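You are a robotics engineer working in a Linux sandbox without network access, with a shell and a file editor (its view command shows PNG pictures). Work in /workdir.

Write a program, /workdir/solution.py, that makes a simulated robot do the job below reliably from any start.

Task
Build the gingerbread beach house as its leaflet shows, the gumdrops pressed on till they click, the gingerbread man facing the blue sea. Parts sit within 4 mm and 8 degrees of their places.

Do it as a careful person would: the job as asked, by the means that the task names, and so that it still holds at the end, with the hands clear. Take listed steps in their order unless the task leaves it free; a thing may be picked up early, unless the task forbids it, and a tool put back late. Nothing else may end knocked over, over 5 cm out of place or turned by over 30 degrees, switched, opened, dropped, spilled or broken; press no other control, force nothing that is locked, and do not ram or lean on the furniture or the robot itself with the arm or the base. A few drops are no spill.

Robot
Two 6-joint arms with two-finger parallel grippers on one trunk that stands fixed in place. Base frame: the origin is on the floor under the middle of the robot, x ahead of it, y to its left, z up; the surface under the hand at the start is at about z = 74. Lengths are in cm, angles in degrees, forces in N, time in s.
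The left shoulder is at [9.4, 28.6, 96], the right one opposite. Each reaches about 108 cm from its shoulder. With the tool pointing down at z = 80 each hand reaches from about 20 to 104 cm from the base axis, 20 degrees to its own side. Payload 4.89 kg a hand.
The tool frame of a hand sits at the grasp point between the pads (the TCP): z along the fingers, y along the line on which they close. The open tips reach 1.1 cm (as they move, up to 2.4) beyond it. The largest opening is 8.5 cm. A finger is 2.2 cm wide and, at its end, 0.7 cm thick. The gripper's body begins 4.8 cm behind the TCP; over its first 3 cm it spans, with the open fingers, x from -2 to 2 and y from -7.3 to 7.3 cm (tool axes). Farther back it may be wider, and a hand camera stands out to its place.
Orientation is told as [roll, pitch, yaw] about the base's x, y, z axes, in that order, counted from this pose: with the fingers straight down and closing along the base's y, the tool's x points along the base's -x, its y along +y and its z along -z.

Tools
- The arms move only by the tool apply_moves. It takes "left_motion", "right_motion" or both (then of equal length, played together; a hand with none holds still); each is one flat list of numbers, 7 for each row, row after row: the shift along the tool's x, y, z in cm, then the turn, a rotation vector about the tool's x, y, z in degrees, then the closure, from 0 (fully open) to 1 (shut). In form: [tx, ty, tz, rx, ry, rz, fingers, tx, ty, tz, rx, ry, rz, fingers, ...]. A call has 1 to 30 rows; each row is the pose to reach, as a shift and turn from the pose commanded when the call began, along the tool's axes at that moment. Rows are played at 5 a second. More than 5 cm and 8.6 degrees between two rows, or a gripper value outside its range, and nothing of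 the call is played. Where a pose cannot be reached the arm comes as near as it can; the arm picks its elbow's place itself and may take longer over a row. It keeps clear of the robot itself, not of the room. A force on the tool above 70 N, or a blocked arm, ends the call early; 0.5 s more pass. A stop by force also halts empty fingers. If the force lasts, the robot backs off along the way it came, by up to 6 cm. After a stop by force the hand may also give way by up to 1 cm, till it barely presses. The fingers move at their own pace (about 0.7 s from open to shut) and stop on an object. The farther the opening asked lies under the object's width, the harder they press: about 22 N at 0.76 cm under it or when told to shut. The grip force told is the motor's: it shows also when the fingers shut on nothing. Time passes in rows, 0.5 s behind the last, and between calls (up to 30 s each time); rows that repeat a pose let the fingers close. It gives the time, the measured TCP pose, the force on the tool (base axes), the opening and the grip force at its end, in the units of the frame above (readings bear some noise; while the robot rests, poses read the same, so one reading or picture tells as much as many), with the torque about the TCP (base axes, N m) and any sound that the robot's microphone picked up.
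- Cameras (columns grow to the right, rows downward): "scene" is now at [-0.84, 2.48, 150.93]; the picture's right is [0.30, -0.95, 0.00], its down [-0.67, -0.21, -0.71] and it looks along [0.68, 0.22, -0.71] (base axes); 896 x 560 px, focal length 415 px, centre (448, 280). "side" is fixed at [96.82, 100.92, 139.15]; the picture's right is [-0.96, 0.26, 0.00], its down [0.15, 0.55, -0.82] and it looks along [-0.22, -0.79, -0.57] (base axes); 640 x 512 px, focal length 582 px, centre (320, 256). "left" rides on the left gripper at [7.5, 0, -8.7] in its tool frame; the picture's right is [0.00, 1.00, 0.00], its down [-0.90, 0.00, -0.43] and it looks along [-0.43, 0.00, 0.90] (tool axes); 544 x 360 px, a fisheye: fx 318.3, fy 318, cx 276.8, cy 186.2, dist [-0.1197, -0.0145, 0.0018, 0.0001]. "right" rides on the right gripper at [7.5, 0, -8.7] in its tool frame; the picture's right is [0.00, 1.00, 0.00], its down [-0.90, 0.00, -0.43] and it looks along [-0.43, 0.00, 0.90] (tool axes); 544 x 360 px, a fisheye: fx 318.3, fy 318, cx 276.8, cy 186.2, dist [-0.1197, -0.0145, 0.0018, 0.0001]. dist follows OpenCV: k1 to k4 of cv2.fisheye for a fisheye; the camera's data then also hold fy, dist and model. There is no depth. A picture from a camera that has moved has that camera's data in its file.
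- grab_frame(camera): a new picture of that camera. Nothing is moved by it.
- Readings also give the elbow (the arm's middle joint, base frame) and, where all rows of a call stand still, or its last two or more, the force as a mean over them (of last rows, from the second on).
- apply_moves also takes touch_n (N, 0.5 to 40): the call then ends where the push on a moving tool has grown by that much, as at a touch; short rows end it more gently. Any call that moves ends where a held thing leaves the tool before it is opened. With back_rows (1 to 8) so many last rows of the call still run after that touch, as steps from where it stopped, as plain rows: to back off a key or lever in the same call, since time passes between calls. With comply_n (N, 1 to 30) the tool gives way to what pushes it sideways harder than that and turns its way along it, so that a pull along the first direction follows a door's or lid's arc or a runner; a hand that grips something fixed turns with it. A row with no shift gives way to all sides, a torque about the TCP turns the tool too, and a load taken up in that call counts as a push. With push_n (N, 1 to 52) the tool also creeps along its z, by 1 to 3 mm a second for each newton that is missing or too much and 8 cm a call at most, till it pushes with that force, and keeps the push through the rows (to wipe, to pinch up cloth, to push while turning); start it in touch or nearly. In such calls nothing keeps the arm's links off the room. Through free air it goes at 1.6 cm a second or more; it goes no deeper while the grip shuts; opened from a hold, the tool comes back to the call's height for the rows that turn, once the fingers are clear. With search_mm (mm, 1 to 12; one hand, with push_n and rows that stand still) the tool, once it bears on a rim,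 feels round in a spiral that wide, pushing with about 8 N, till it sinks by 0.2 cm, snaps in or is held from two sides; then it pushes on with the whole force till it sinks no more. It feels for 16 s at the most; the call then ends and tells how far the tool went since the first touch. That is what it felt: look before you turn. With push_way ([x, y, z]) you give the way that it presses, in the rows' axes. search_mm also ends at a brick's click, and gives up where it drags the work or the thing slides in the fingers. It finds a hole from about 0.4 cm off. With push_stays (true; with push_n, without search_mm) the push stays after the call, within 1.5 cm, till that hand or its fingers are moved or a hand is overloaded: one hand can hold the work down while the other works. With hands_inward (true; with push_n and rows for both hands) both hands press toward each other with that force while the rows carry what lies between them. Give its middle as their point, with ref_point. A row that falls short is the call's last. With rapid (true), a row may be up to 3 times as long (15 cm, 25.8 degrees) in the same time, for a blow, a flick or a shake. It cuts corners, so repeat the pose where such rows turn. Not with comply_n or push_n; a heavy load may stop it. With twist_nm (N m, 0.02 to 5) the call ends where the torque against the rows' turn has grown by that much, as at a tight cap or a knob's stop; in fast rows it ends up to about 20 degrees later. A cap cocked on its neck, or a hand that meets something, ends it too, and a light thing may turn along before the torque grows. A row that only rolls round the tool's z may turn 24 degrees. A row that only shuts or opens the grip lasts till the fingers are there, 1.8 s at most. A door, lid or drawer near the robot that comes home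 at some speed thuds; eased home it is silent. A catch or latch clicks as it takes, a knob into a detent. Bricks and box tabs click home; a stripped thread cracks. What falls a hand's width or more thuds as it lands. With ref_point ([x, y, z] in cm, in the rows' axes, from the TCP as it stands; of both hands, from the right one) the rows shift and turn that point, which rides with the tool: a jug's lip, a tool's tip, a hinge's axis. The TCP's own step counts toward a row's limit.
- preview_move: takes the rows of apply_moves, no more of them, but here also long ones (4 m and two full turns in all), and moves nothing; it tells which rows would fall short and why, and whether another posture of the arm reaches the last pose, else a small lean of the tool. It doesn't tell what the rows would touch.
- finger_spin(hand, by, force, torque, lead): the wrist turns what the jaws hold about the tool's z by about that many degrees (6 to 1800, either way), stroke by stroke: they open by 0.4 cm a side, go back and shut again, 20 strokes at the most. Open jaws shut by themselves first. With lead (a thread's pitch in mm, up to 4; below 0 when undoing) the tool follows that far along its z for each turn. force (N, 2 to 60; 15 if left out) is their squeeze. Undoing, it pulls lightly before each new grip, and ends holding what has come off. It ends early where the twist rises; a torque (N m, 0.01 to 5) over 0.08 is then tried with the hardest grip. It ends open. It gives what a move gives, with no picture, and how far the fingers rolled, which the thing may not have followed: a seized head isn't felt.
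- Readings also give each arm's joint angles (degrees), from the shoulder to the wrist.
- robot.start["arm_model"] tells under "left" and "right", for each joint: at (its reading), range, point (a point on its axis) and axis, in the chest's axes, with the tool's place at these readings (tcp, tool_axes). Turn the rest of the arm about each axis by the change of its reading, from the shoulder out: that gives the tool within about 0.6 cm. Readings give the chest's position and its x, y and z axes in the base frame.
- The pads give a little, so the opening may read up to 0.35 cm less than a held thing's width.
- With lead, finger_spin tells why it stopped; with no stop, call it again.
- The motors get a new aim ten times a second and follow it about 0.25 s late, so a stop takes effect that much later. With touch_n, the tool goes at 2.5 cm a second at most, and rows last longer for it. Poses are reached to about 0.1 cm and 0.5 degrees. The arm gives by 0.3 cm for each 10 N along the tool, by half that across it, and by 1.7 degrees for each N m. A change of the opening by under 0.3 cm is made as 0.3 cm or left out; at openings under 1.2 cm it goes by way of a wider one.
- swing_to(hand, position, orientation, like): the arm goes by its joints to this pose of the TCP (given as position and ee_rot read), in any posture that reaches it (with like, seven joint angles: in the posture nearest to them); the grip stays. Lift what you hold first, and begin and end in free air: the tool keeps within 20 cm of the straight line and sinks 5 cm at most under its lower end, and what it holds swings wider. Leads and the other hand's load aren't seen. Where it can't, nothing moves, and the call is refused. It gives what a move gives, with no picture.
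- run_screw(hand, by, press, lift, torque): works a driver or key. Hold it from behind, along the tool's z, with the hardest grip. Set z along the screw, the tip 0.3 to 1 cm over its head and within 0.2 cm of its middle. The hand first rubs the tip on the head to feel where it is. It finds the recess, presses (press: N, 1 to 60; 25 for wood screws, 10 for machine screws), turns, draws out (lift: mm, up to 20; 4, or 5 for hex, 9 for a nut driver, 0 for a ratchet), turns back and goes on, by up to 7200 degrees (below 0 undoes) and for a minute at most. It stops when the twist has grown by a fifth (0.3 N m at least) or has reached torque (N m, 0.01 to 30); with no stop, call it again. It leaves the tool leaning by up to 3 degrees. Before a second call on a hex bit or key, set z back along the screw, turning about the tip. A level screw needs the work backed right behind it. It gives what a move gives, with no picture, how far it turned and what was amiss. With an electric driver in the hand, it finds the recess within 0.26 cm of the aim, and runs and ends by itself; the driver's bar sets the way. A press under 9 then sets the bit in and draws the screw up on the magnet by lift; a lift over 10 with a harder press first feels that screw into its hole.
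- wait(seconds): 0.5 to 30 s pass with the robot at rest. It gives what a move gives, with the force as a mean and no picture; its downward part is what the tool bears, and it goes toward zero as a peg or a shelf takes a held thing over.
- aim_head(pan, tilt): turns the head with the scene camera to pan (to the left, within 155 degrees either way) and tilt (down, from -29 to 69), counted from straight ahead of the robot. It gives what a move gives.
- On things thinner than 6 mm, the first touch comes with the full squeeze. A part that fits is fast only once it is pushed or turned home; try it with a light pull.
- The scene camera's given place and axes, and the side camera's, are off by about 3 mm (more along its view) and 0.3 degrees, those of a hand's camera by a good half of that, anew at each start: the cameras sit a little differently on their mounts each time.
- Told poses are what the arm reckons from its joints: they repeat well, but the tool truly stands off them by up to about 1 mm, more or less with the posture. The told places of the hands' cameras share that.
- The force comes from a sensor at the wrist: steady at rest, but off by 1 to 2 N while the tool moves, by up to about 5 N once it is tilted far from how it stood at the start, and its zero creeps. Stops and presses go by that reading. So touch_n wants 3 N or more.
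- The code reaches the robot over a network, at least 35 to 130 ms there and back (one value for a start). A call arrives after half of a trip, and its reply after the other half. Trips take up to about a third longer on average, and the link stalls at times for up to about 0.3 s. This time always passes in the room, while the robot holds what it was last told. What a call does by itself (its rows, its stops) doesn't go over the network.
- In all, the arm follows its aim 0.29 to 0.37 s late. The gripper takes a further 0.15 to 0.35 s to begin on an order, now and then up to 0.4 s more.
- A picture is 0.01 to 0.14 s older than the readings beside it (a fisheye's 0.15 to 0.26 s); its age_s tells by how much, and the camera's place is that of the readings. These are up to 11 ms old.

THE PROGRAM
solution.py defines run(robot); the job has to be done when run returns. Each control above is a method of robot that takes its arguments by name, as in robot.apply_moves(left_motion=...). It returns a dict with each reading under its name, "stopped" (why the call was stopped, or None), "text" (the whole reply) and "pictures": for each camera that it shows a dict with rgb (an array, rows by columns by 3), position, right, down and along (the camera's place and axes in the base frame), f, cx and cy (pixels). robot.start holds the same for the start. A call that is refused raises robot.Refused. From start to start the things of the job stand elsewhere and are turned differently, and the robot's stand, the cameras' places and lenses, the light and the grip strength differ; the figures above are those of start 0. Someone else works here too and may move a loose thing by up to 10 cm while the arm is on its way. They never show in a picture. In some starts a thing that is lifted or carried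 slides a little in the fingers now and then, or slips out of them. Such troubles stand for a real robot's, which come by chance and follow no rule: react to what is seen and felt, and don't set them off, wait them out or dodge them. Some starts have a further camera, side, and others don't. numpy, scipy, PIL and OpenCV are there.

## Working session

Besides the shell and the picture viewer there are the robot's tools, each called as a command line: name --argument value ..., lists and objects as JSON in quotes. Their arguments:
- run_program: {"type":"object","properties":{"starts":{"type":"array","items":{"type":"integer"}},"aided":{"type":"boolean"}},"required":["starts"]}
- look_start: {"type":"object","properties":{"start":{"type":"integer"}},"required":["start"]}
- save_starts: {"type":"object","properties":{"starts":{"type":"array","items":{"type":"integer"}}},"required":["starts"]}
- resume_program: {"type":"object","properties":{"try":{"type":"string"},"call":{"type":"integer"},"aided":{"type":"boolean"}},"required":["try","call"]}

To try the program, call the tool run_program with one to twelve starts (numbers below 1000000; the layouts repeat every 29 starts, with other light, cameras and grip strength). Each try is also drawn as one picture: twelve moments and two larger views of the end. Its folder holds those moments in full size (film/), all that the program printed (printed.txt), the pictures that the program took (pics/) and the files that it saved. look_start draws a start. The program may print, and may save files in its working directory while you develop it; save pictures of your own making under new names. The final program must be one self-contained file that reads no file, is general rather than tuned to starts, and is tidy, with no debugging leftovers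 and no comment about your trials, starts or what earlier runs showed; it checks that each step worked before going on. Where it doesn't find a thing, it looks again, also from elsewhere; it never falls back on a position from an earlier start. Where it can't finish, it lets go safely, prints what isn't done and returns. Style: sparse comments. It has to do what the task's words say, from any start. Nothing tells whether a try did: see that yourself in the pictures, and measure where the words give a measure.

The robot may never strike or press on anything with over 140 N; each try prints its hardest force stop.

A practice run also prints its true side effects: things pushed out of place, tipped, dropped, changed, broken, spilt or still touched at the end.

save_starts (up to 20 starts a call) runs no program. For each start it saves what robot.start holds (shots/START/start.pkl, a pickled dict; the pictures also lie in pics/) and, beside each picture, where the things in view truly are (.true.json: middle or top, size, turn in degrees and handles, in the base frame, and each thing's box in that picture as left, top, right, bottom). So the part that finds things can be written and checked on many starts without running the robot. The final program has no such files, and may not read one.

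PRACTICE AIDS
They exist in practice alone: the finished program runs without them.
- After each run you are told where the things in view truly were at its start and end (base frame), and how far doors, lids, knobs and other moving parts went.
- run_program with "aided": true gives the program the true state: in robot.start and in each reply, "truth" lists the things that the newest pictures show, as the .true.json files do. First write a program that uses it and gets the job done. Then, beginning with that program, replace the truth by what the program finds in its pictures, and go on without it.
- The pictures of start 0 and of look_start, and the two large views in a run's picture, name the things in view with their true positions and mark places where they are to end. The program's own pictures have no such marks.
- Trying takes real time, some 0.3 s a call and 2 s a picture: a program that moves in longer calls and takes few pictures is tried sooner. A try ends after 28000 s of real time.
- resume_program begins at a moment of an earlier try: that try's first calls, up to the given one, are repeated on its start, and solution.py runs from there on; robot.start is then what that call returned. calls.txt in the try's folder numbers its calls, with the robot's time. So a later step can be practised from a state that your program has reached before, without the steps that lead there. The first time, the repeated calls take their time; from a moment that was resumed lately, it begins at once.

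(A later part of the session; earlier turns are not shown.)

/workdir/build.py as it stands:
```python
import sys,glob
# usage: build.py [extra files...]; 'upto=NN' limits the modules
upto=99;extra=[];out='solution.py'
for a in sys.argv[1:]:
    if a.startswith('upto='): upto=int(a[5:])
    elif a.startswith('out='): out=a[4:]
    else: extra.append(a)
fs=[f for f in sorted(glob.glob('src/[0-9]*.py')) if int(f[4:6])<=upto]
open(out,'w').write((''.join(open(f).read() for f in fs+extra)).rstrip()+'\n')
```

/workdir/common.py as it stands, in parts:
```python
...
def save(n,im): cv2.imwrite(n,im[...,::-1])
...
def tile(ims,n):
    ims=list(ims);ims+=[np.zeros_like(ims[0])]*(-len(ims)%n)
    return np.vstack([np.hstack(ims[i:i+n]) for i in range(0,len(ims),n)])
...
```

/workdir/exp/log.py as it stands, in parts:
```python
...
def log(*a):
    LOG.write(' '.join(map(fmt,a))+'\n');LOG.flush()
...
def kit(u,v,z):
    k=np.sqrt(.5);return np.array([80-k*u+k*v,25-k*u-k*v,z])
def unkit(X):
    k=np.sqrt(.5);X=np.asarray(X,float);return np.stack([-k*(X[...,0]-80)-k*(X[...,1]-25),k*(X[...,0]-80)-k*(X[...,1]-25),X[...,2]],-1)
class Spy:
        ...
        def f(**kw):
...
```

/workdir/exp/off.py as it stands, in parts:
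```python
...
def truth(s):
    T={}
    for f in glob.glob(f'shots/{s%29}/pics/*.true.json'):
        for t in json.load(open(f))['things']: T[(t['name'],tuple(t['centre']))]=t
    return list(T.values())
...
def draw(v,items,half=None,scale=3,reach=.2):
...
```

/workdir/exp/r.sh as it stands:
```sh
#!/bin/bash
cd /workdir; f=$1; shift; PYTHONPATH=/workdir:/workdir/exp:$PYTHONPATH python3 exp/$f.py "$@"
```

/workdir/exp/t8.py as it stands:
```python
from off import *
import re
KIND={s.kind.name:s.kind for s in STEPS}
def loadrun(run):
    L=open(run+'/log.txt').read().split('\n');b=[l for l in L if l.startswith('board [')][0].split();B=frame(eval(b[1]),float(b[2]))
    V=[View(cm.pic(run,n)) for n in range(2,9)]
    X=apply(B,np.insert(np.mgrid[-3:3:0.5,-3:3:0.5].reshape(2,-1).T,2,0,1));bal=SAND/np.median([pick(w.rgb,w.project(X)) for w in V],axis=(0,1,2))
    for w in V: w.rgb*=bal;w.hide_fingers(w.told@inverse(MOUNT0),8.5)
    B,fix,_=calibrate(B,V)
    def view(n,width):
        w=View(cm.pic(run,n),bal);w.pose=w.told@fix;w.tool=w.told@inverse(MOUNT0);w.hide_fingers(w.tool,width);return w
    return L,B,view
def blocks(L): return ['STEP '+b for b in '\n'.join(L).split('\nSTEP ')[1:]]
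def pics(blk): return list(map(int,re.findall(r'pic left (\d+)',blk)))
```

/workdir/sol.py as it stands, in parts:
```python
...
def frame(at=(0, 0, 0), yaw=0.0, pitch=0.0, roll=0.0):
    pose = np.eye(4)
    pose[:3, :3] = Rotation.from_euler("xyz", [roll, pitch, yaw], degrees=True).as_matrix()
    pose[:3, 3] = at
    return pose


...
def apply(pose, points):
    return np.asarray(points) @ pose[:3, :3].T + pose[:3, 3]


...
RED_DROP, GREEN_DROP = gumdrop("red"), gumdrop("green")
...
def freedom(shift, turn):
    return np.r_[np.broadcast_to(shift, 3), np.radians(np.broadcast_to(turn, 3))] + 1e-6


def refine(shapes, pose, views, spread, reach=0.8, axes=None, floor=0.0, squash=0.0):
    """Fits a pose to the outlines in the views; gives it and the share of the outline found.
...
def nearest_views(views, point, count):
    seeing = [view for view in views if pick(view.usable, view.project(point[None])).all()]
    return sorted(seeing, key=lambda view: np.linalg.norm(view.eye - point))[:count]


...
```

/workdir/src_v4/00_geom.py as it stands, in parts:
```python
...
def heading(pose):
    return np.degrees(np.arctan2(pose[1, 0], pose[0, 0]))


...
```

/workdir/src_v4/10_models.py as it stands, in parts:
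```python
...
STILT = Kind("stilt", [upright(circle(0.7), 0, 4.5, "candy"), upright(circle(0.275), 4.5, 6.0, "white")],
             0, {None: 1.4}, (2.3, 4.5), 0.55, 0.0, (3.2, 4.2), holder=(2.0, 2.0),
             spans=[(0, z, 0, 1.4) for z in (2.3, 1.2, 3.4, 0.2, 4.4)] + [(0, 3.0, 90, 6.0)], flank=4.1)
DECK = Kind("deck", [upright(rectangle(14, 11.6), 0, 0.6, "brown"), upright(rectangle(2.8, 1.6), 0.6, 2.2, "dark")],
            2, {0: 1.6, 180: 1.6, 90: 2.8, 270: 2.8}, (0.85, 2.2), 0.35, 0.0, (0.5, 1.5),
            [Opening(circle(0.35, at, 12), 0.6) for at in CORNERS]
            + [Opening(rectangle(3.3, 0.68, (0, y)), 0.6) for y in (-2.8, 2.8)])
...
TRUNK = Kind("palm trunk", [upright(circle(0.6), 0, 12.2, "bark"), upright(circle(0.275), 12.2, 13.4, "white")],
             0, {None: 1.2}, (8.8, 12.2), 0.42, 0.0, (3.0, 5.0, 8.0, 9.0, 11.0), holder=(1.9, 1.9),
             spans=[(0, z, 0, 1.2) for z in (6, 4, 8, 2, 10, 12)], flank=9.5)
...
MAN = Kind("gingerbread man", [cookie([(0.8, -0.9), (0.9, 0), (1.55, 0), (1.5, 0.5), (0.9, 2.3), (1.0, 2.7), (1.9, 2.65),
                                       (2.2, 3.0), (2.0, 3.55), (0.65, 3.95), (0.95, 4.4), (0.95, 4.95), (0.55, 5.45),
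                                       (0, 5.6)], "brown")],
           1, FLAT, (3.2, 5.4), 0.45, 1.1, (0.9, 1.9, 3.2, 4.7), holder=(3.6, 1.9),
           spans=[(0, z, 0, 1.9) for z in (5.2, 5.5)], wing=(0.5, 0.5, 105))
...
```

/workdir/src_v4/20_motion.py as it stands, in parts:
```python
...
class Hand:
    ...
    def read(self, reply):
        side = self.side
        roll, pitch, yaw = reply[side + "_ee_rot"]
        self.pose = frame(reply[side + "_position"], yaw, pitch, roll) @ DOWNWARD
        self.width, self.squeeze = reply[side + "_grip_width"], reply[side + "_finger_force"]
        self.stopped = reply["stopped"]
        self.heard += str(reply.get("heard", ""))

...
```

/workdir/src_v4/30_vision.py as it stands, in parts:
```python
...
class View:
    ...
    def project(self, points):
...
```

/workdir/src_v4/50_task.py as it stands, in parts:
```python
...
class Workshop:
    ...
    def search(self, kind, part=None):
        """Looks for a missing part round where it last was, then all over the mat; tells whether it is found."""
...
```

```bash
cd /workdir && grep -n "STEP red" -A22 runs/021_start198/log.txt | cut -c1-170 | head -70
```

```text
316:STEP red gumdrop 0.01 [-13.07,-18.83,74.74] [15.12,0.0,0.0] [-0.28,0.0,0.0] 0.0
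317-  #211 t412/762 9  [-9.09,-11.85,83.78] F [-0.6,-0.3,0.2] w 3.47 0.1   
318-  #212 pic left 68
319-  #213 t414/765 5  [-13.12,-18.86,81.91] F [-0.1,-0.5,0.2] w 3.47 0.1   
320-  #214 pic left 69
321-relook 0.83 0.87 0.77 [0.01,0.02,0.0] [0.0,0.0,-0.03]
322-  #215 t415/767 3  [-13.02,-18.91,79.62] F [0.3,-0.4,0.7] w 2.99 0.0   
323-  #216 t417/769 6 t5 [-13.14,-18.78,77.4] F [0.2,-0.4,1.4] w 2.99 0.1   
324-at grasp [-0.08,0.01,0.04]
325-  #217 t419/771 3  [-13.14,-18.78,77.41] F [0.2,-0.3,1.4] w 1.61 8.6   
326-  #218 t421/774 4  [-13.13,-18.8,81.42] F [0.6,-0.1,0.1] w 1.61 8.2   
327-  #219 t424/778 9  [-11.27,4.99,88.78] F [-0.1,-0.3,0.7] w 1.61 8.4   
328-  #220 pic left 70
329-  #221 t426/783 8 t6 [-11.29,4.99,85.18] F [1.0,-0.9,0.5] w 1.61 9.0   
330-  #222 t428/789 5 t4 [-11.29,4.99,84.68] F [-0.2,-0.7,1.6] w 1.61 9.0 TOUCH5  
331-short (0, 0) 1.29 [0.0,-0.01]
332-  #223 t431/802 10 p6c1.5 [-11.34,5.05,84.68] F [-0.3,-0.9,5.4] w 1.61 8.1   
333-short pushed 1.29 [0.08,-0.01]
334-  #224 t434/812 19 t4 [-11.65,4.67,84.52] F [-0.3,0.0,-0.1] w 1.61 9.0 TOUCH12  
335-short (0, 0.5) 1.13 [0.03,0.48]
336-  #225 t436/818 14 t4 [-11.28,4.94,84.57] F [-0.2,-0.4,0.6] w 1.61 8.7 TOUCH10  
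337-short (0, 0) 0.65 [-0.04,0.02]
338-  #226 t439/832 10 p6c1.5 [-11.29,4.99,84.56] F [0.0,-0.4,5.4] w 1.61 8.7   
--
384:STEP red gumdrop 0.01 [5.66,-8.58,74.92] [0.0,0.0,0.0] [-0.28,0.0,0.0] 0.0
385-  #251 t508/1020 5  [11.27,-2.9,84.06] F [0.4,0.0,0.3] w 3.52 0.1   
386-  #252 pic left 72
387-  #253 t510/1023 5  [5.71,-8.61,81.99] F [-0.1,0.0,0.4] w 3.52 0.2   
388-  #254 pic left 73
389-relook 0.75 0.91 0.77 [0.2,0.05,0.03] [0.0,0.0,0.01]
390-  #255 t511/1025 3  [5.51,-8.49,79.85] F [0.2,0.1,0.0] w 2.92 0.0   
391-  #256 t513/1027 6 t5 [5.51,-8.46,77.69] F [-0.5,-0.1,0.3] w 2.92 0.0   
392-at grasp [0.01,0.03,-0.04]
393-  #257 t516/1030 3  [5.52,-8.46,77.69] F [-0.5,-0.2,0.4] w 1.61 9.0   
394-  #258 t517/1032 4  [5.49,-8.47,81.71] F [0.1,-0.7,0.2] w 1.61 9.3   
395-  #259 t520/1036 8  [-11.22,4.86,88.65] F [0.5,0.1,0.6] w 1.61 8.8   
396-  #260 pic left 74
397-  #261 t522/1040 7 t6 [-11.33,4.94,85.31] F [0.6,-0.3,0.7] w 1.61 9.6   
398-  #262 t524/1042 5 t4 [-11.2,4.98,84.36] F [0.3,-0.3,0.2] w 1.61 8.8   
399-short (0, 0) 0.9 [0.02,-0.06]
400-  #263 t526/1046 8 t4 [-11.27,4.89,84.08] F [-0.3,-0.3,1.6] w 1.61 9.0 TOUCH6  
401-short (0, 0) 0.62 [0.01,0.05]
402-  #264 t529/1057 10 p6c1.5 [-11.29,4.92,84.07] F [-0.6,0.0,5.3] w 1.61 9.0   
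403-short pushed 0.61 [0.04,0.04]
404-  #265 t532/1065 16 t4 [-11.53,4.52,83.96] F [-0.4,-0.9,1.1] w 1.61 9.1 TOUCH13  
405-short (0, 0.5) 0.5 [-0.07,0.5]
406-  #266 t534/1071 11 t4 [-11.26,5.03,84.08] F [0.0,-0.3,1.4] w 1.61 9.2 TOUCH9  
--
454:STEP red gumdrop 0.01 [5.66,-8.58,74.92] [0.0,0.0,0.0] [-0.28,0.0,0.0] 0.0
455-  #292 t606/1248 5  [11.37,-2.94,84.03] F [0.1,-0.1,0.5] w 3.52 0.0   
456-  #293 pic left 76
457-  #294 t608/1251 5  [5.63,-8.54,82.01] F [0.0,0.0,-0.5] w 3.52 0.1   
458-  #295 pic left 77
459-relook 0.73 0.91 0.77 [0.02,-0.04,0.02] [0.0,0.0,0.01]
460-  #296 t609/1253 3  [5.72,-8.59,79.81] F [-0.1,-0.7,-0.1] w 2.92 0.0   
461-  #297 t611/1255 6 t5 [5.61,-8.51,77.68] F [0.2,-0.1,0.4] w 2.92 0.1   
462-at grasp [-0.07,-0.03,-0.04]
463-  #298 t613/1257 3  [5.61,-8.51,77.68] F [0.4,-0.4,0.4] w 1.61 9.0   
464-  #299 t615/1260 4  [5.69,-8.5,81.67] F [-0.1,-0.1,0.2] w 1.61 9.6   
465-  #300 t618/1263 8  [-11.28,5.07,88.72] F [0.5,-0.4,0.5] w 1.61 9.4   
466-  #301 pic left 78
467-  #302 t620/1267 7 t6 [-11.34,5.02,85.26] F [0.2,-0.9,1.0] w 1.61 9.5   
468-  #303 t622/1269 5 t4 [-11.28,4.99,84.33] F [0.0,-0.7,0.0] w 1.61 9.3   
469-short (0, 0) 0.87 [-0.01,-0.02]
470-  #304 t623/1273 8 t4 [-11.27,4.96,84.07] F [-0.4,-0.9,0.8] w 1.61 9.3 TOUCH5  
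471-short (0, 0) 0.61 [-0.03,-0.01]
472-  #305 t626/1284 10 p6c1.5 [-11.31,5.03,84.04] F [-0.6,-0.7,5.4] w 1.61 9.1   
473-short pushed 0.58 [0.05,-0.03]
474-  #306 t629/1293 15 t4 [-11.63,4.57,83.94] F [0.1,-0.4,1.1] w 1.61 9.0 TOUCH12  
475-short (0, 0.5) 0.48 [-0.05,0.52]
```

```bash
cd /workdir && python3 build.py out=sol.py && cat > exp/t16.py <<'E'
from t8 import *
L,B,view=loadrun('runs/021_start198')
ims=[]
for n in (68,69,72,73):
    v=view(n,3.5);P=frame(kit(-13.07,-18.83,74.74)) if n<70 else frame(kit(5.55,-8.5,74.92))
    ims.append(draw(v,[(RED_DROP.shapes,P)],(160,.8),4))
save('o.png',tile(ims,4))
for n in (68,69): print(view(n,3.5).eye)
# fit with free z
for z in (74.0,74.3,74.6,74.9):
    V=[view(n,8.5) for n in range(9,29)];P=frame(kit(-13.07,-18.83,z));V=nearest_views(V,P[:3,3],7)
    p,s=refine(RED_DROP.shapes,P,V,freedom((1,1,.5),(.1,.1,5)),.5,frame(apply(P,RED_DROP.middle)));print(z,unkit(p[:3,3]),s)
E
exp/r.sh t16; grep -E "^END.*gum" runs/021_start198/log.txt; sed -n 338,384p runs/021_start198/log.txt | cut -c1-120 | grep -v "^  #"
```

```text
[70.68951503 37.82489207 92.45762935]
[68.59952338 45.60490337 90.53762022]
74.0 [-13.08259816 -18.8389317   74.67339555] 0.816908416197687
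74.3 [-13.08002149 -18.83512391  74.69675849] 0.8177503050267092
74.6 [-13.07573101 -18.83073646  74.72774473] 0.8132406960596819
74.9 [-13.07132597 -18.82876762  74.74767297] 0.7666459523263419
short pushed 0.64 [0.0,0.0]
short (0.13, 0) 0.65 [0.08,0.0]
short (-0.13, 0) 0.65 [-0.12,-0.05]
short [0.07,0.12] 0.62 [0.09,0.15]
short [-0.07,-0.12] 0.65 [-0.11,-0.09]
short [-0.07,0.12] 0.63 [-0.01,0.1]
short [0.07,-0.12] 0.63 [0.04,-0.14]
short (0.26, 0) 0.61 [0.27,0.01]
short (-0.26, 0) 0.63 [-0.28,-0.04]
short [0.2,0.13] 0.61 [0.22,0.11]
short [-0.2,-0.13] 0.64 [-0.24,-0.16]
short [-0.2,0.13] 0.62 [-0.17,0.13]
short [0.2,-0.13] 0.6 [0.16,-0.14]
short (0, 0.24) 0.61 [-0.01,0.3]
short (0, -0.24) 0.62 [0.04,-0.25]
short (0.4, 0) 0.56 [0.4,0.05]
short (-0.4, 0) 0.47 [-0.38,-0.07]
SETBACK the red gumdrop did not go into its place
short (0, 0) 0.23 [0.0,0.0]
short (0, 0) -0.11 [0.0,0.01]

STEP red gumdrop 0.01 [5.66,-8.58,74.92] [0.0,0.0,0.0] [-0.28,0.0,0.0] 0.0
```

View /workdir/o.png

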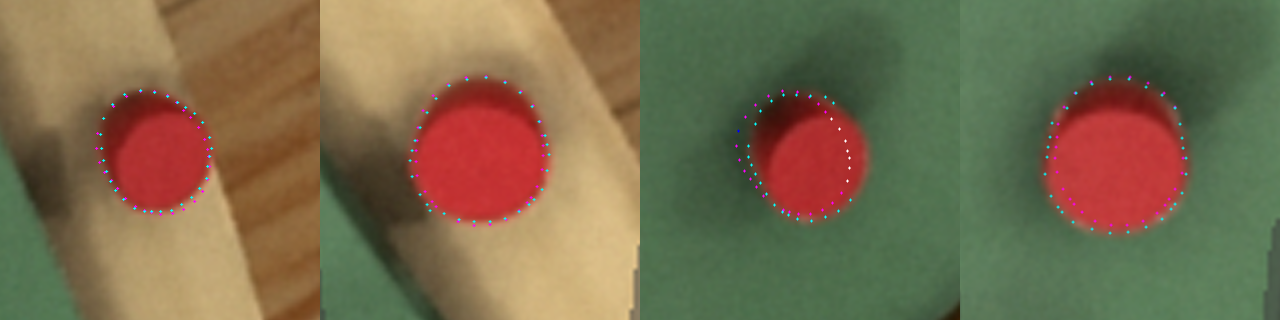

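```bash
cd /workdir && ls runs/021_start198 | head; ls runs/021_start198/pics | head -8; grep -nE "^STEP|SETBACK|TROUBLE|DROPPED|truth|refound" runs/021_start198/log.txt | cut -c1-150 | sed -n 1,45p
```

```text
calls.txt
film
film.png
log.txt
pics
printed.txt
solution.py
000_left.json
000_left.png
000_right.json
000_right.png
000_scene.json
000_scene.png
000_side.json
000_side.png
94:STEP stilt 0.48 [30.18,-12.63,74.81] [-14.94,-14.0,0.0] [0.03,-14.0,-0.02] 0.0
106:DROPPED stilt 1 18 [21.2,-7.48,89.59]
109:  truth candy stilt [15.77,-12.66,77.9] -135.0 0
110:  truth candy stilt [20.58,-12.66,77.9] -135.0 0
111:  truth candy stilt [25.31,-12.73,77.9] -135.0 0
112:  truth candy stilt [29.56,-7.64,75.6] 164.0 90
113:SETBACK the stilt left the fingers
127:refound stilt 0.71 [29.6,-7.57,75.64] -15.9 90.0
129:STEP stilt 0.46 [25.37,-12.62,74.8] [-14.94,-14.0,0.0] [0.03,-14.0,-0.02] 0.0
157:STEP stilt 0.05 [20.56,-12.63,74.81] [0.03,0.0,0.0] [0.02,0.0,-0.02] 0.0
185:STEP stilt 0.07 [15.78,-12.63,74.8] [-14.95,0.0,0.0] [-14.98,0.0,-0.02] 0.0
213:STEP rearrange stilt [29.6,-7.57,75.64] [5.31,-12.47,75.62] [-15.9,-14.0,0.0] [0.0,-14.0,0.0] 2.5
234:STEP stilt 7.09 [5.31,-12.47,75.62] [90.0,-32.0,0.0] [-104.97,57.98,0.01] 0.0
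261:STEP deck 2.99 [-23.01,12.15,75.05] [32.23,-26.03,0.01] [-44.97,-26.01,-0.02] 0.0
288:STEP green gumdrop 0.56 [22.67,-16.31,74.97] [-29.9,-14.0,0.0] [-0.28,-14.0,0.0] 0.0
316:STEP red gumdrop 0.01 [-13.07,-18.83,74.74] [15.12,0.0,0.0] [-0.28,0.0,0.0] 0.0
372:SETBACK the red gumdrop did not go into its place
384:STEP red gumdrop 0.01 [5.66,-8.58,74.92] [0.0,0.0,0.0] [-0.28,0.0,0.0] 0.0
442:SETBACK the red gumdrop did not go into its place
454:STEP red gumdrop 0.01 [5.66,-8.58,74.92] [0.0,0.0,0.0] [-0.28,0.0,0.0] 0.0
512:SETBACK the red gumdrop did not go into its place
524:STEP red gumdrop 0.01 [5.66,-8.58,74.92] [0.0,0.0,0.0] [-0.28,0.0,0.0] 0.0
582:SETBACK the red gumdrop did not go into its place
594:STEP red gumdrop 0.01 [5.66,-8.58,74.92] [0.0,0.0,0.0] [-0.28,0.0,0.0] 0.0
681:refound red gumdrop 0.92 [-9.13,1.41,77.36] 20.87 87.34
682:SETBACK the red gumdrop does not sit in its place
686:STEP red gumdrop 1.51 [24.08,-0.03,74.96] [-119.99,-20.0,0.0] [-0.28,-20.0,0.0] 0.0
714:STEP green gumdrop 6.67 [28.69,-2.52,74.96] [-52.56,-14.0,0.0] [-7.78,-14.0,0.0] 1.5
726:DROPPED green gumdrop 1 13 [19.29,2.33,86.08]
729:SETBACK the green gumdrop left the fingers
743:refound green gumdrop 0.8 [28.55,-3.42,75.79] 3.18 9.23
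745:STEP rearrange palm trunk [28.78,2.35,81.58] [19.8,2.03,74.92] [-30.8,0.0,0.0] [-15.0,0.0,0.0] 0.0
766:STEP green gumdrop 1.68 [28.59,-3.29,74.98] [-57.31,10.8,-0.77] [74.72,20.0,0.0] 0.0
796:STEP red gumdrop 8.73 [-8.8,2.16,77.4] [-68.85,-31.66,0.0] [83.67,61.0,0.0] 0.0
824:STEP gable 0.87 [-28.2,-3.83,76.02] [45.07,-14.0,-0.02] [44.72,-14.0,0.0] 0.0
849:STEP gable 1.49 [-28.22,0.76,76.05] [45.05,-20.0,0.0] [44.72,-20.0,0.0] 0.0
874:STEP wall 1.29 [-28.23,-13.03,74.86] [44.99,0.0,0.0] [-45.28,0.0,0.0] 0.0
900:STEP wall 0.45 [-28.23,-8.41,74.89] [45.2,0.0,0.0] [-45.28,0.0,0.0] 0.0
912:DROPPED wall 2 16 [-18.29,-1.53,91.4]
915:  truth gingerbread wall [-24.61,-3.96,76.2] -138.0 91
916:  truth gingerbread wall [-8.77,9.48,83.1] 135.0 0
917:SETBACK the wall left the fingers
931:refound wall 0.81 [-24.63,-3.92,76.2] 41.91 88.49
933:STEP rearrange wall [-24.63,-3.92,76.2] [27.58,-6.36,104.0] [41.91,-14.63,1.56] [25.0,0.0,-45.0] 0.0
953:STEP wall 0.45 [27.58,-6.36,104.0] [25.0,0.0,0.0] [-45.28,0.0,0.0] 0.0
```

```bash
cd /workdir && cat > exp/t16.py <<'E'
from t8 import *
L,B,view=loadrun('runs/021_start198')
ims=[]
V=[view(n,8.5) for n in range(9,29)]
for P in (frame(kit(-13.07,-18.83,74.74)),frame(kit(24.08,-0.03,74.96)),frame(kit(22.67,-16.31,74.96))):
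    W=nearest_views(V,P[:3,3],6)
    for v in W:
        im=np.clip(v.rgb,0,255).astype(np.uint8);c=v.project(P[:3,3]+[0,0,.8]);ims.append(cv2.resize(cv2.getRectSubPix(im,(50,50),tuple(c.tolist())),None,fx=4,fy=4,interpolation=cv2.INTER_CUBIC))
save('o.png',tile(ims,6))
P=frame(kit(-13.07,-18.83,75.65),roll=180);W=nearest_views(V,P[:3,3],7)
p,s=refine(RED_DROP.shapes,P,W,freedom((1,1,.5),(.1,.1,5)),.5,frame(apply(P,RED_DROP.middle)));print(unkit(p[:3,3]),s)
for t in truth(198):
    if 'gum' in t['name']: print(t['name'],unkit(t['centre']),t['tilt'])
E
exp/r.sh t16
```

```text
[-13.06446596 -18.82768597  75.70526461] 0.8989672169705926
```

View /workdir/o.png

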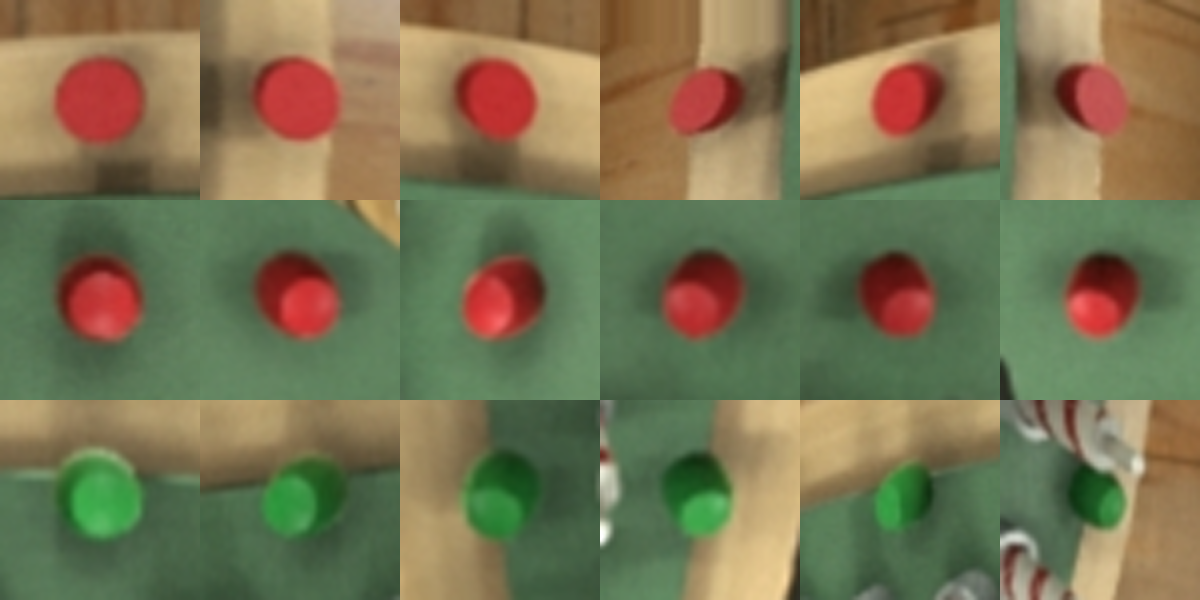

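```bash
cd /workdir && for s in 195 196 197 198 199 200 201 202; do echo "== $s"; grep -E "^STEP|SETBACK|TROUBLE|DROPPED|truth|refound|Error" runs/021_start$s/log.txt | awk '/^DROPPED/{d=1;printf "\n%s %s:",$2,$3;next} /^  truth/{ if(d && $NF>3) printf " T%s/%s/%s",$(NF-2),$(NF-1),$NF;next} /^refound/{printf " R%s %s %s",$(NF-3),$(NF-2),$NF;next} /^TROUBLE/{printf " !!%s",$0;next} /^STEP rearr/{printf " rearr";next} /^SETBACK/{if($0!~/left the fingers/)printf " [%s]",substr($0,13,34);next}'; echo; done | cut -c1-420
```

```text
== 195

stilt 10: R0.78 [1.53,12.32,79.49] 0.01 R0.53 [-26.68,10.6,76.13] 0.02
red gumdrop: R0.85 [15.81,3.21,75.81] 86.14
gable 1: R0.57 [-28.16,-3.8,79.57] 0.01
palm trunk: T[20.22,7.78,75.5]/115.0/90 R0.55 [20.4,7.8,75.6] 90.0
gingerbread man: T[20.93,0.85,75.1]/-28.0/90 R0.52 [20.99,0.86,75.05] 90.0 !!TROUBLE the gingerbread man cannot be gripped where it lies
surfboard 1: T[13.44,1.27,75.1]/-136.0/90 R0.8 [13.5,1.41,75.2] 90.0 rearr [fingers did not get round the surf] R0.81 [-9.33,0.75,76.53] 84.45 !!TROUBLE the surfboard cannot be gripped where it lies
== 196
 R0.89 [25.94,-10.39,77.81] 0.0
stilt 0: R0.88 [25.78,-10.31,77.83] 0.0
red gumdrop: !!TROUBLE the red gumdrop is nowhere to be seen
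wall 8: R0.85 [-15.99,0.22,77.64] 0.0
palm trunk: T[15.13,26.3,74.6]/124.0/90 R0.61 [25.88,-21.24,87.66] 2.92 [palm trunk is not where it was] R0.54 [-37.77,-22.8,81.84] 10.36 [palm trunk is not where it was] R0.59 [25.02,-21.18,87.52] 6.89 [palm trunk is not where it was] R0.51 [-37.34,-22.68,82.04] 7.06 [palm trunk is not where it was] !!TROUBLE the palm trunk is nowhere to be seen
gingerbread man: T[19.73,2.05,75.1]/-140.0/90 R0.5 [19.66,2.2,75.13] 90.0 rearr
surfboard 0: T[15.27,0.57,75.1]/-143.0/90 R0.78 [15.23,0.64,75.11] 90.0 rearr
== 197

stilt 3: R0.9 [20.6,-7.71,77.84] 0.0
red gumdrop: R0.88 [-1.29,6.86,81.25] 0.0
gable 4: T[-23.9,4.1,80.2]/-143.0/77 !!TROUBLE the gable is nowhere to be seen
palm trunk: T[14.71,6.93,76.5]/-68.0/81 R0.65 [27.08,-21.1,87.13] 17.12 [palm trunk is not where it was] R0.58 [-36.89,-22.54,82.57] 6.29 [palm trunk is not where it was] R0.5 [-30.16,-14.12,83.12] 13.0 [palm trunk is not where it was] R0.59 [25.58,-21.15,87.36] 34.23 [palm trunk is not where it was] R0.63 [-27.96,-21.15,87.12] 4.51 [palm trunk is not where it was] R0.53 [25.53,-21.14,87.81] 36.19 [palm trunk is not 
gingerbread man: T[16.19,3.89,76.2]/-140.0/72 R0.61 [16.16,3.87,76.29] 72.52 rearr
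surfboard 4: T[0.14,1.56,76.8]/150.0/90 R0.85 [0.12,1.48,76.78] 90.0 !!TROUBLE the surfboard cannot be gripped where it lies
== 198

stilt 1: T[29.56,-7.64,75.6]/164.0/90 R0.71 [29.6,-7.57,75.64] 90.0 rearr [red gumdrop did not go into its pl] [red gumdrop did not go into its pl] [red gumdrop did not go into its pl] [red gumdrop did not go into its pl] R0.92 [-9.13,1.41,77.36] 87.34 [red gumdrop does not sit in its pl]
green gumdrop: R0.8 [28.55,-3.42,75.79] 9.23 rearr
wall 2: T[-24.61,-3.96,76.2]/-138.0/91 R0.81 [-24.63,-3.92,76.2] 88.49 rearr
palm trunk: T[14.35,12.94,75.9]/-72.0/94 R0.62 [14.36,13.0,75.85] 85.97 rearr
gingerbread man: T[16.62,3.04,75.2]/-27.0/90 R0.6 [16.56,3.06,75.22] 90.0 rearr [gingerbread man is not where it wa] R0.62 [19.9,-2.1,75.25] 90.0 !!TROUBLE the gingerbread man cannot be gripped where it lies
surfboard 2: T[12.73,2.4,75.4]/-156.0/92 R0.7 [-9.22,0.71,76.64] 86.94 !!TROUBLE the surfboard cannot be gripped where it lies
== 199

stilt 4: T[6.43,-3.18,76.2]/-123.0/78 R0.82 [6.48,-3.2,76.2] 76.88
red gumdrop: R0.87 [-6.32,-3.1,75.78] 88.11 rearr
gable 3: T[-18.03,3.75,80.7]/-138.0/37 !!TROUBLE the gable is nowhere to be seen
palm trunk: T[8.7,13.51,77.1]/123.0/90 R0.53 [-26.65,-20.95,86.35] 13.26 [palm trunk is not where it was] !!TROUBLE the palm trunk is nowhere to be seen
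gingerbread man: T[26.94,-9.55,75.9]/-127.0/102 R0.6 [26.99,-9.53,75.79] 76.25 !!TROUBLE the gingerbread man cannot be gripped where it lies
surfboard 0: T[14.85,0.42,75.1]/-135.0/90 R0.8 [14.93,0.48,75.12] 90.0 rearr
== 200

stilt 8: R0.79 [-5.16,1.39,79.46] 0.0
green gumdrop: R0.84 [13.7,6.75,75.78] 0.0 rearr
gable 2: T[-28.28,2.12,79.7]/-135.0/19 T[-24.61,0.57,79.1]/-135.0/30 !!TROUBLE the gable is nowhere to be seen [gable is not where it was] !!TROUBLE the gable is nowhere to be seen
palm trunk: T[20.44,8.7,75.5]/-83.0/90 R0.58 [20.44,8.65,75.52] 90.0
gingerbread man: T[22.7,-3.46,76.9]/-144.0/77 R0.75 [-4.01,12.83,81.52] 73.52 !!TROUBLE the gingerbread man cannot be gripped where it lies
surfboard 0: T[12.87,-5.94,76.2]/-135.0/86 R0.66 [-9.25,0.49,76.84] 89.37 !!TROUBLE the surfboard cannot be gripped where it lies
== 201

stilt 0: R0.89 [13.37,-10.08,77.82] 0.0
green gumdrop: R0.86 [7.67,-4.28,75.78] 0.0
gable 8: T[-5.87,16.19,78.5]/-135.0/159 !!TROUBLE the gable is nowhere to be seen
palm trunk: T[21.99,3.18,76.2]/-43.0/97 R0.51 [0.45,6.41,87.07] 0.0 [palm trunk is not where it was] R0.6 [22.08,3.17,76.09] 86.91 [palm trunk did not go into its pla] [palm trunk is not where it was] R0.51 [-38.27,-22.66,80.49] 8.48 [palm trunk is not where it was] R0.59 [25.08,-21.1,87.25] 6.84 [palm trunk is not where it was] R0.56 [-37.0,-22.55,82.92] 10.05 [palm trunk is not where it was] R0.57 [25.04,-21.14,87.
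gingerbread man: T[18.95,2.69,75.1]/-139.0/90 R0.52 [18.92,2.75,75.11] 90.0 rearr
surfboard 2: T[12.94,2.47,75.2]/-157.0/90 R0.76 [12.98,2.56,75.14] 90.0 !!TROUBLE the surfboard cannot be gripped where it lies
== 202

stilt 7: T[15.91,-4.17,75.6]/-49.0/90 R0.77 [15.92,25.46,74.8] 90.0 !!TROUBLE the stilt cannot be gripped where it lies !!TROUBLE the stilt cannot be gripped where it lies
```

```bash
cd /workdir && for d in runs/0{09,10,11,12,13,14,15,16,17,18,19,20,21}_*; do [ -f $d/log.txt ] || continue; awk -v d=$d '/^STEP/{st=$2" "$3; dr=0} /^DROPPED/{dr=1} /^  #/{p2=p1;p1=$0} /left the fingers/{if(!dr){print d, st; print "    " substr(p2,1,150); print "    " substr(p1,1,190)}}' $d/log.txt; done; ls -d runs/0{09,10,11,12,13,14,15,16,17,18,19,20,21}_* | wc -l
```

```text
runs/020_start182 red gumdrop
      #239 t448/726 3  [26.47,-2.34,77.86] F [0.3,0.6,0.5] w 1.68 15.0   
      #240 t449/729 4  [26.47,-3.18,81.58] F [0.3,0.1,-0.2] w 1.32 0.1 stopped in row 4 (left hand): the held thing left the tool; the commanded pose is now the   
runs/020_start190 red gumdrop
      #267 t472/787 3  [25.07,-19.33,76.63] F [0.1,-1.1,-0.3] w 1.56 9.7   
      #268 t473/788 4  [25.29,-21.45,79.86] F [0.5,-0.5,-0.6] w 1.63 0.4   
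runs/021_start196 stilt 0.48
      #65 t114/249 7  [30.61,-13.54,85.04] F [0.4,-0.8,0.0] w 1.4 22.6   held [0.42,-0.02,1.79] y-120 t1
      #66 t116/254 18  [19.45,-6.25,89.53] F [-0.3,-0.9,-0.2] w 0.86 0.0 stopped in row 6 (left hand): the held thing left the tool; the commanded pose is now the  HEARD thud held [8.57,2.62,9.8
51
```

```bash
cd /workdir && cat > exp/t17.py <<'E'
# list the lost-part episodes of harness runs: (run, kind, truth, pics of first search)
from t8 import *
def episodes(run):
    L=open(run+'/log.txt').read().split('\n');out=[]
    for i,l in enumerate(L):
        if l.startswith('DROPPED'):
            name=' '.join(l.split()[1:-3]);T=[];P=[];j=i+1
            while j<len(L) and not L[j].startswith(('STEP','TROUBLE','refound','DROPPED')):
                if L[j].startswith('  truth'): w=L[j].split();T.append((eval(w[-3]),float(w[-2]),float(w[-1])))
                m=re.search(r'pic left (\d+)',L[j])
                if m: P.append(int(m.group(1)))
                j+=1
            out.append((name,T,P,L[j] if j<len(L) else '',i))
    return out
if __name__=='__main__':
    ims=[]
    for s,name in ((202,'stilt'),(197,'gable'),(199,'gable'),(200,'gable'),(201,'gable'),(197,'palm trunk'),(199,'palm trunk'),(196,'red gumdrop'),(200,'gingerbread man')):
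        run=f'runs/021_start{s}';e=[e for e in episodes(run) if e[0]==name][0];print(s,name,e[1],e[2][:6],len(e[2]))
        ims.append(cm.pic(run,e[2][2])['rgb'])
    save('o.png',tile(ims,3))
E
exp/r.sh t17
```

```text
202 stilt [([15.77, -12.66, 77.9], -135.0, 0.0), ([-11.31, 4.81, 78.3], -135.0, 0.0), ([15.91, -4.17, 75.6], -49.0, 90.0), ([-11.24, 13.79, 78.3], -120.0, 0.0)] [42, 43, 44, 45, 46] 5
197 gable [([-28.28, 0.71, 79.8], -135.0, 0.0), ([-23.9, 4.1, 80.2], -143.0, 77.0)] [85, 86, 87, 88, 89, 90] 25
199 gable [([-18.03, 3.75, 80.7], -138.0, 37.0), ([-5.59, 12.09, 84.2], -135.0, 0.0)] [93, 94, 95, 96, 97, 98] 25
200 gable [([-28.28, 2.12, 79.7], -135.0, 19.0), ([-24.61, 0.57, 79.1], -135.0, 30.0)] [88, 89, 90, 91, 92, 93] 25
201 gable [([-28.28, 0.71, 79.8], -135.0, 0.0), ([-5.87, 16.19, 78.5], -135.0, 159.0)] [85, 86, 87, 88, 89, 90] 25
197 palm trunk [([14.71, 6.93, 76.5], -68.0, 81.0)] [118, 119, 120, 121, 122, 123] 25
199 palm trunk [([8.7, 13.51, 77.1], 123.0, 90.0)] [121, 122, 123, 124, 125, 126] 25
196 red gumdrop [] [81, 82, 83, 84, 85, 86] 25
200 gingerbread man [([22.7, -3.46, 76.9], -144.0, 77.0)] [162, 163, 164, 165, 166] 5
```

View /workdir/o.png

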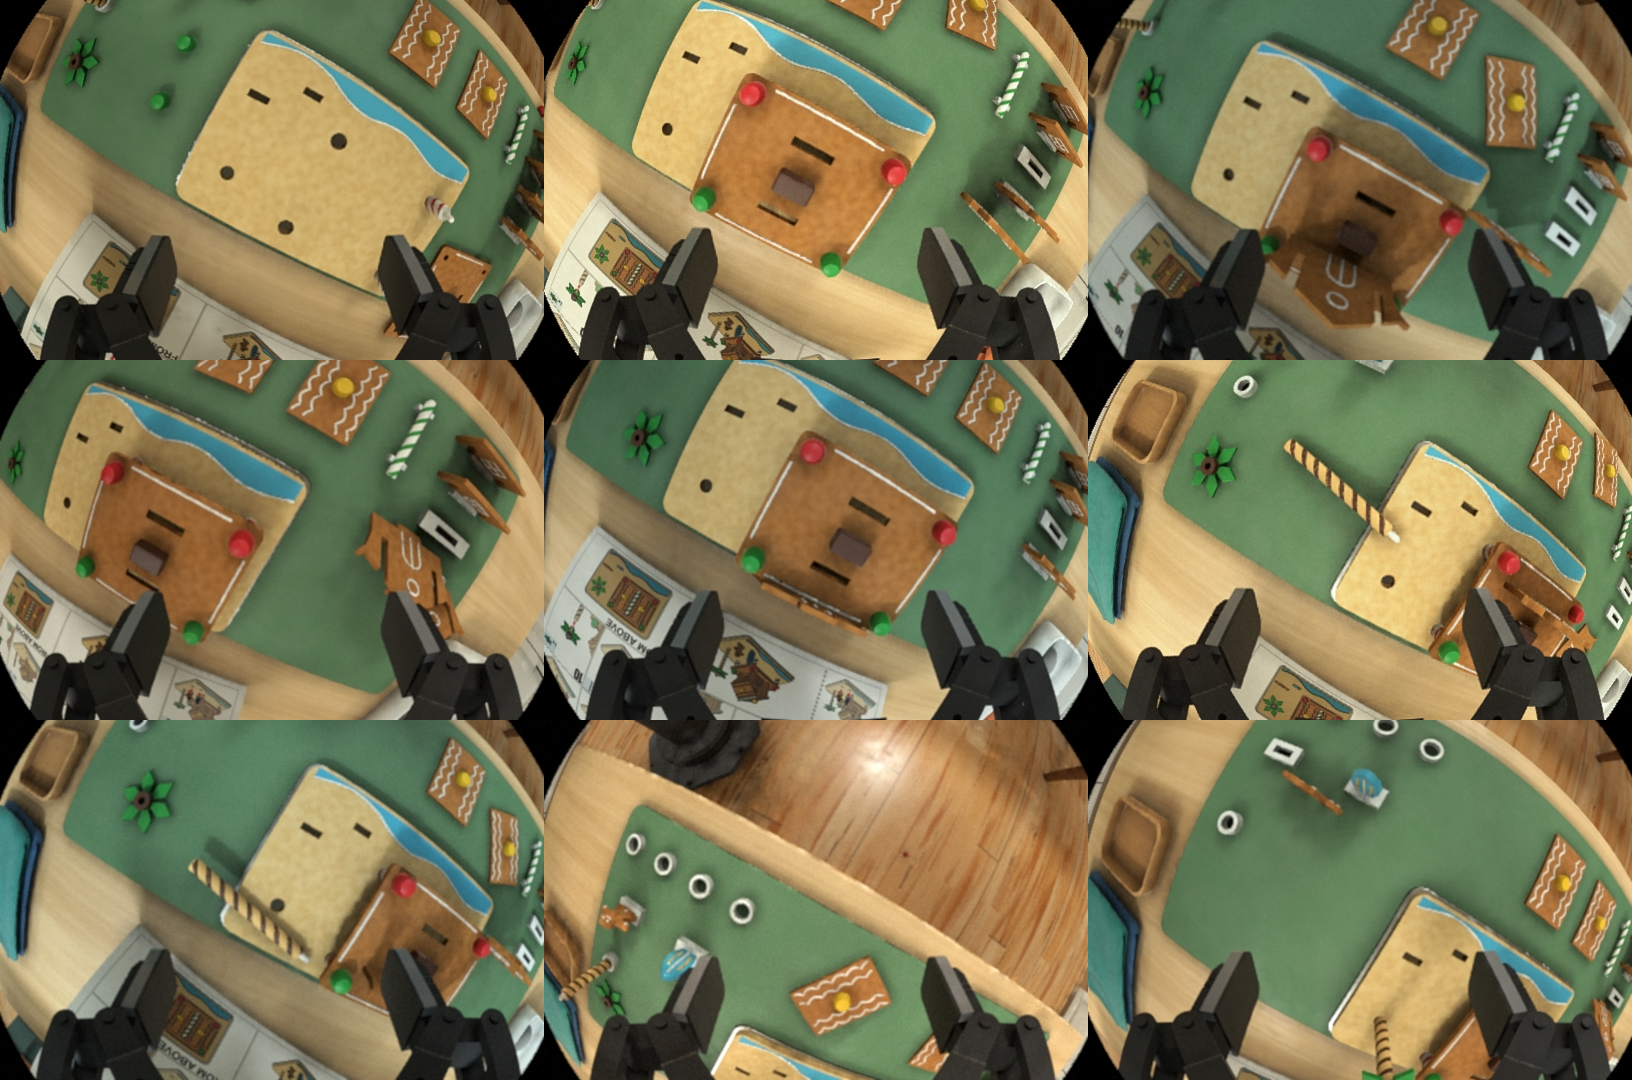

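```bash
cd /workdir && cat exp/t14.py | head -30; cat > exp/t18.py <<'E'
from t17 import *
from t8 import *
def fitshow(run,picsn,kind,guess,half=150,scale=4,n=5,width=8.5):
    L,B,view=loadrun(run);V=nearest_views([view(i,width) for i in picsn],apply(guess,kind.middle),7)
    best=max((refine(kind.shapes,g,V,freedom(.5,5),.5,frame(apply(g,kind.middle))) for g in ([guess] if guess.ndim==2 else guess)),key=lambda f:f[1]);p=best[0];print(run,kind.name,round(best[1],2),len(V))
    ims=[]
    for v in V[:n]:
        im=draw(v,[(kind.shapes,p)],None,scale,.16);c=(v.project(apply(p,kind.middle))+.5)*scale;ims.append(cv2.getRectSubPix(im,(half*2,half*2),tuple(c.tolist())))
    return ims+[np.zeros((half*2,half*2,3),np.uint8)]*(n-len(ims))
def lie(kind,c,yaw,roll=90): return frame(kit(*c),yaw)@frame(roll=roll)@frame(-kind.middle)
if __name__=='__main__':
    ims=[]
    ims+=fitshow('runs/021_start195',range(2,29),DECK,frame(kit(-26.68,10.6,75.03),heading(frame(yaw=[float(l.split()[-2]) for l in open('runs/021_start195/log.txt') if l.startswith('refound deck')][0]))),160,2)
    for s,k in ((195,MAN),(195,TRUNK),(202,STILT)):
        run=f'runs/021_start{s}';e=[e for e in episodes(run) if e[0]==k.name][0];w=e[3].split();print(w)
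        c=eval(w[-3]);y=float(w[-2]);best=None
        L,B,view=loadrun(run);V=[view(i,8.5) for i in e[2]]
        G=[lie(k,c,a) for a in range(0,360,10)];g=max(G,key=lambda g:refine(k.shapes,g,V[:3],freedom(.3,5),.5,frame(apply(g,k.middle)))[1])
        ims+=fitshow(run,e[2],k,g,160,2 if k is TRUNK else 4)
    save('o.png',tile(ims,5))
E
exp/r.sh t18
```

```text
from fake import *
NAMES={'candy stilt':STILT,'cookie surfboard':SURFBOARD,'gingerbread deck':DECK,'gingerbread gable':GABLE,'gingerbread man':MAN,'gingerbread roof':ROOF,'gingerbread wall':WALL,'palm top':PALM,'palm trunk':TRUNK,'ridge candy':RIDGE}
def fromtruth(s):
    b=builder(122 if s==6 else 157);b.parts=[];b.fixed=b.fixed[:1]
    for t in truth(s):
        k=NAMES[t['name']];P=frame(t['centre'],t['yaw']+90*(k is RIDGE and t['size'][0]<2))@frame(-k.middle)
        p=S.Part(k,P,.8,b.as_packed(k)[1]);b.parts.append(p)
        if p.home is not None: b.fixed.append(apply(P,k.holder))
    return b
if __name__=='__main__':
  for s in range(29):
    b=fromtruth(s);b.parts=[p for p in b.parts if p.kind is not STILT]
    st=STEPS[4];p,(c,g,goal)=b.choose(st)
    print(s,unkit(p.middle())[:2].round(1),round((heading(p.pose)+135+90)%180-90),round(np.linalg.norm(p.middle()[:2]-SHOULDER[:2]),1),round(c,1),None if g is None else (np.round(tool_angles(p.pose@g.pose)[:2]).tolist(),g.width,g.drawback))
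runs/021_start195 deck 0.5 7
['refound', 'gingerbread', 'man', '0.52', '[20.99,0.86,75.05]', '-27.51', '90.0']
runs/021_start195 gingerbread man 0.52 5
['refound', 'palm', 'trunk', '0.55', '[20.4,7.8,75.6]', '115.0', '90.0']
runs/021_start195 palm trunk 0.55 5
['refound', 'stilt', '0.77', '[15.92,25.46,74.8]', '128.54', '90.0']
runs/021_start202 stilt 0.75 4
```

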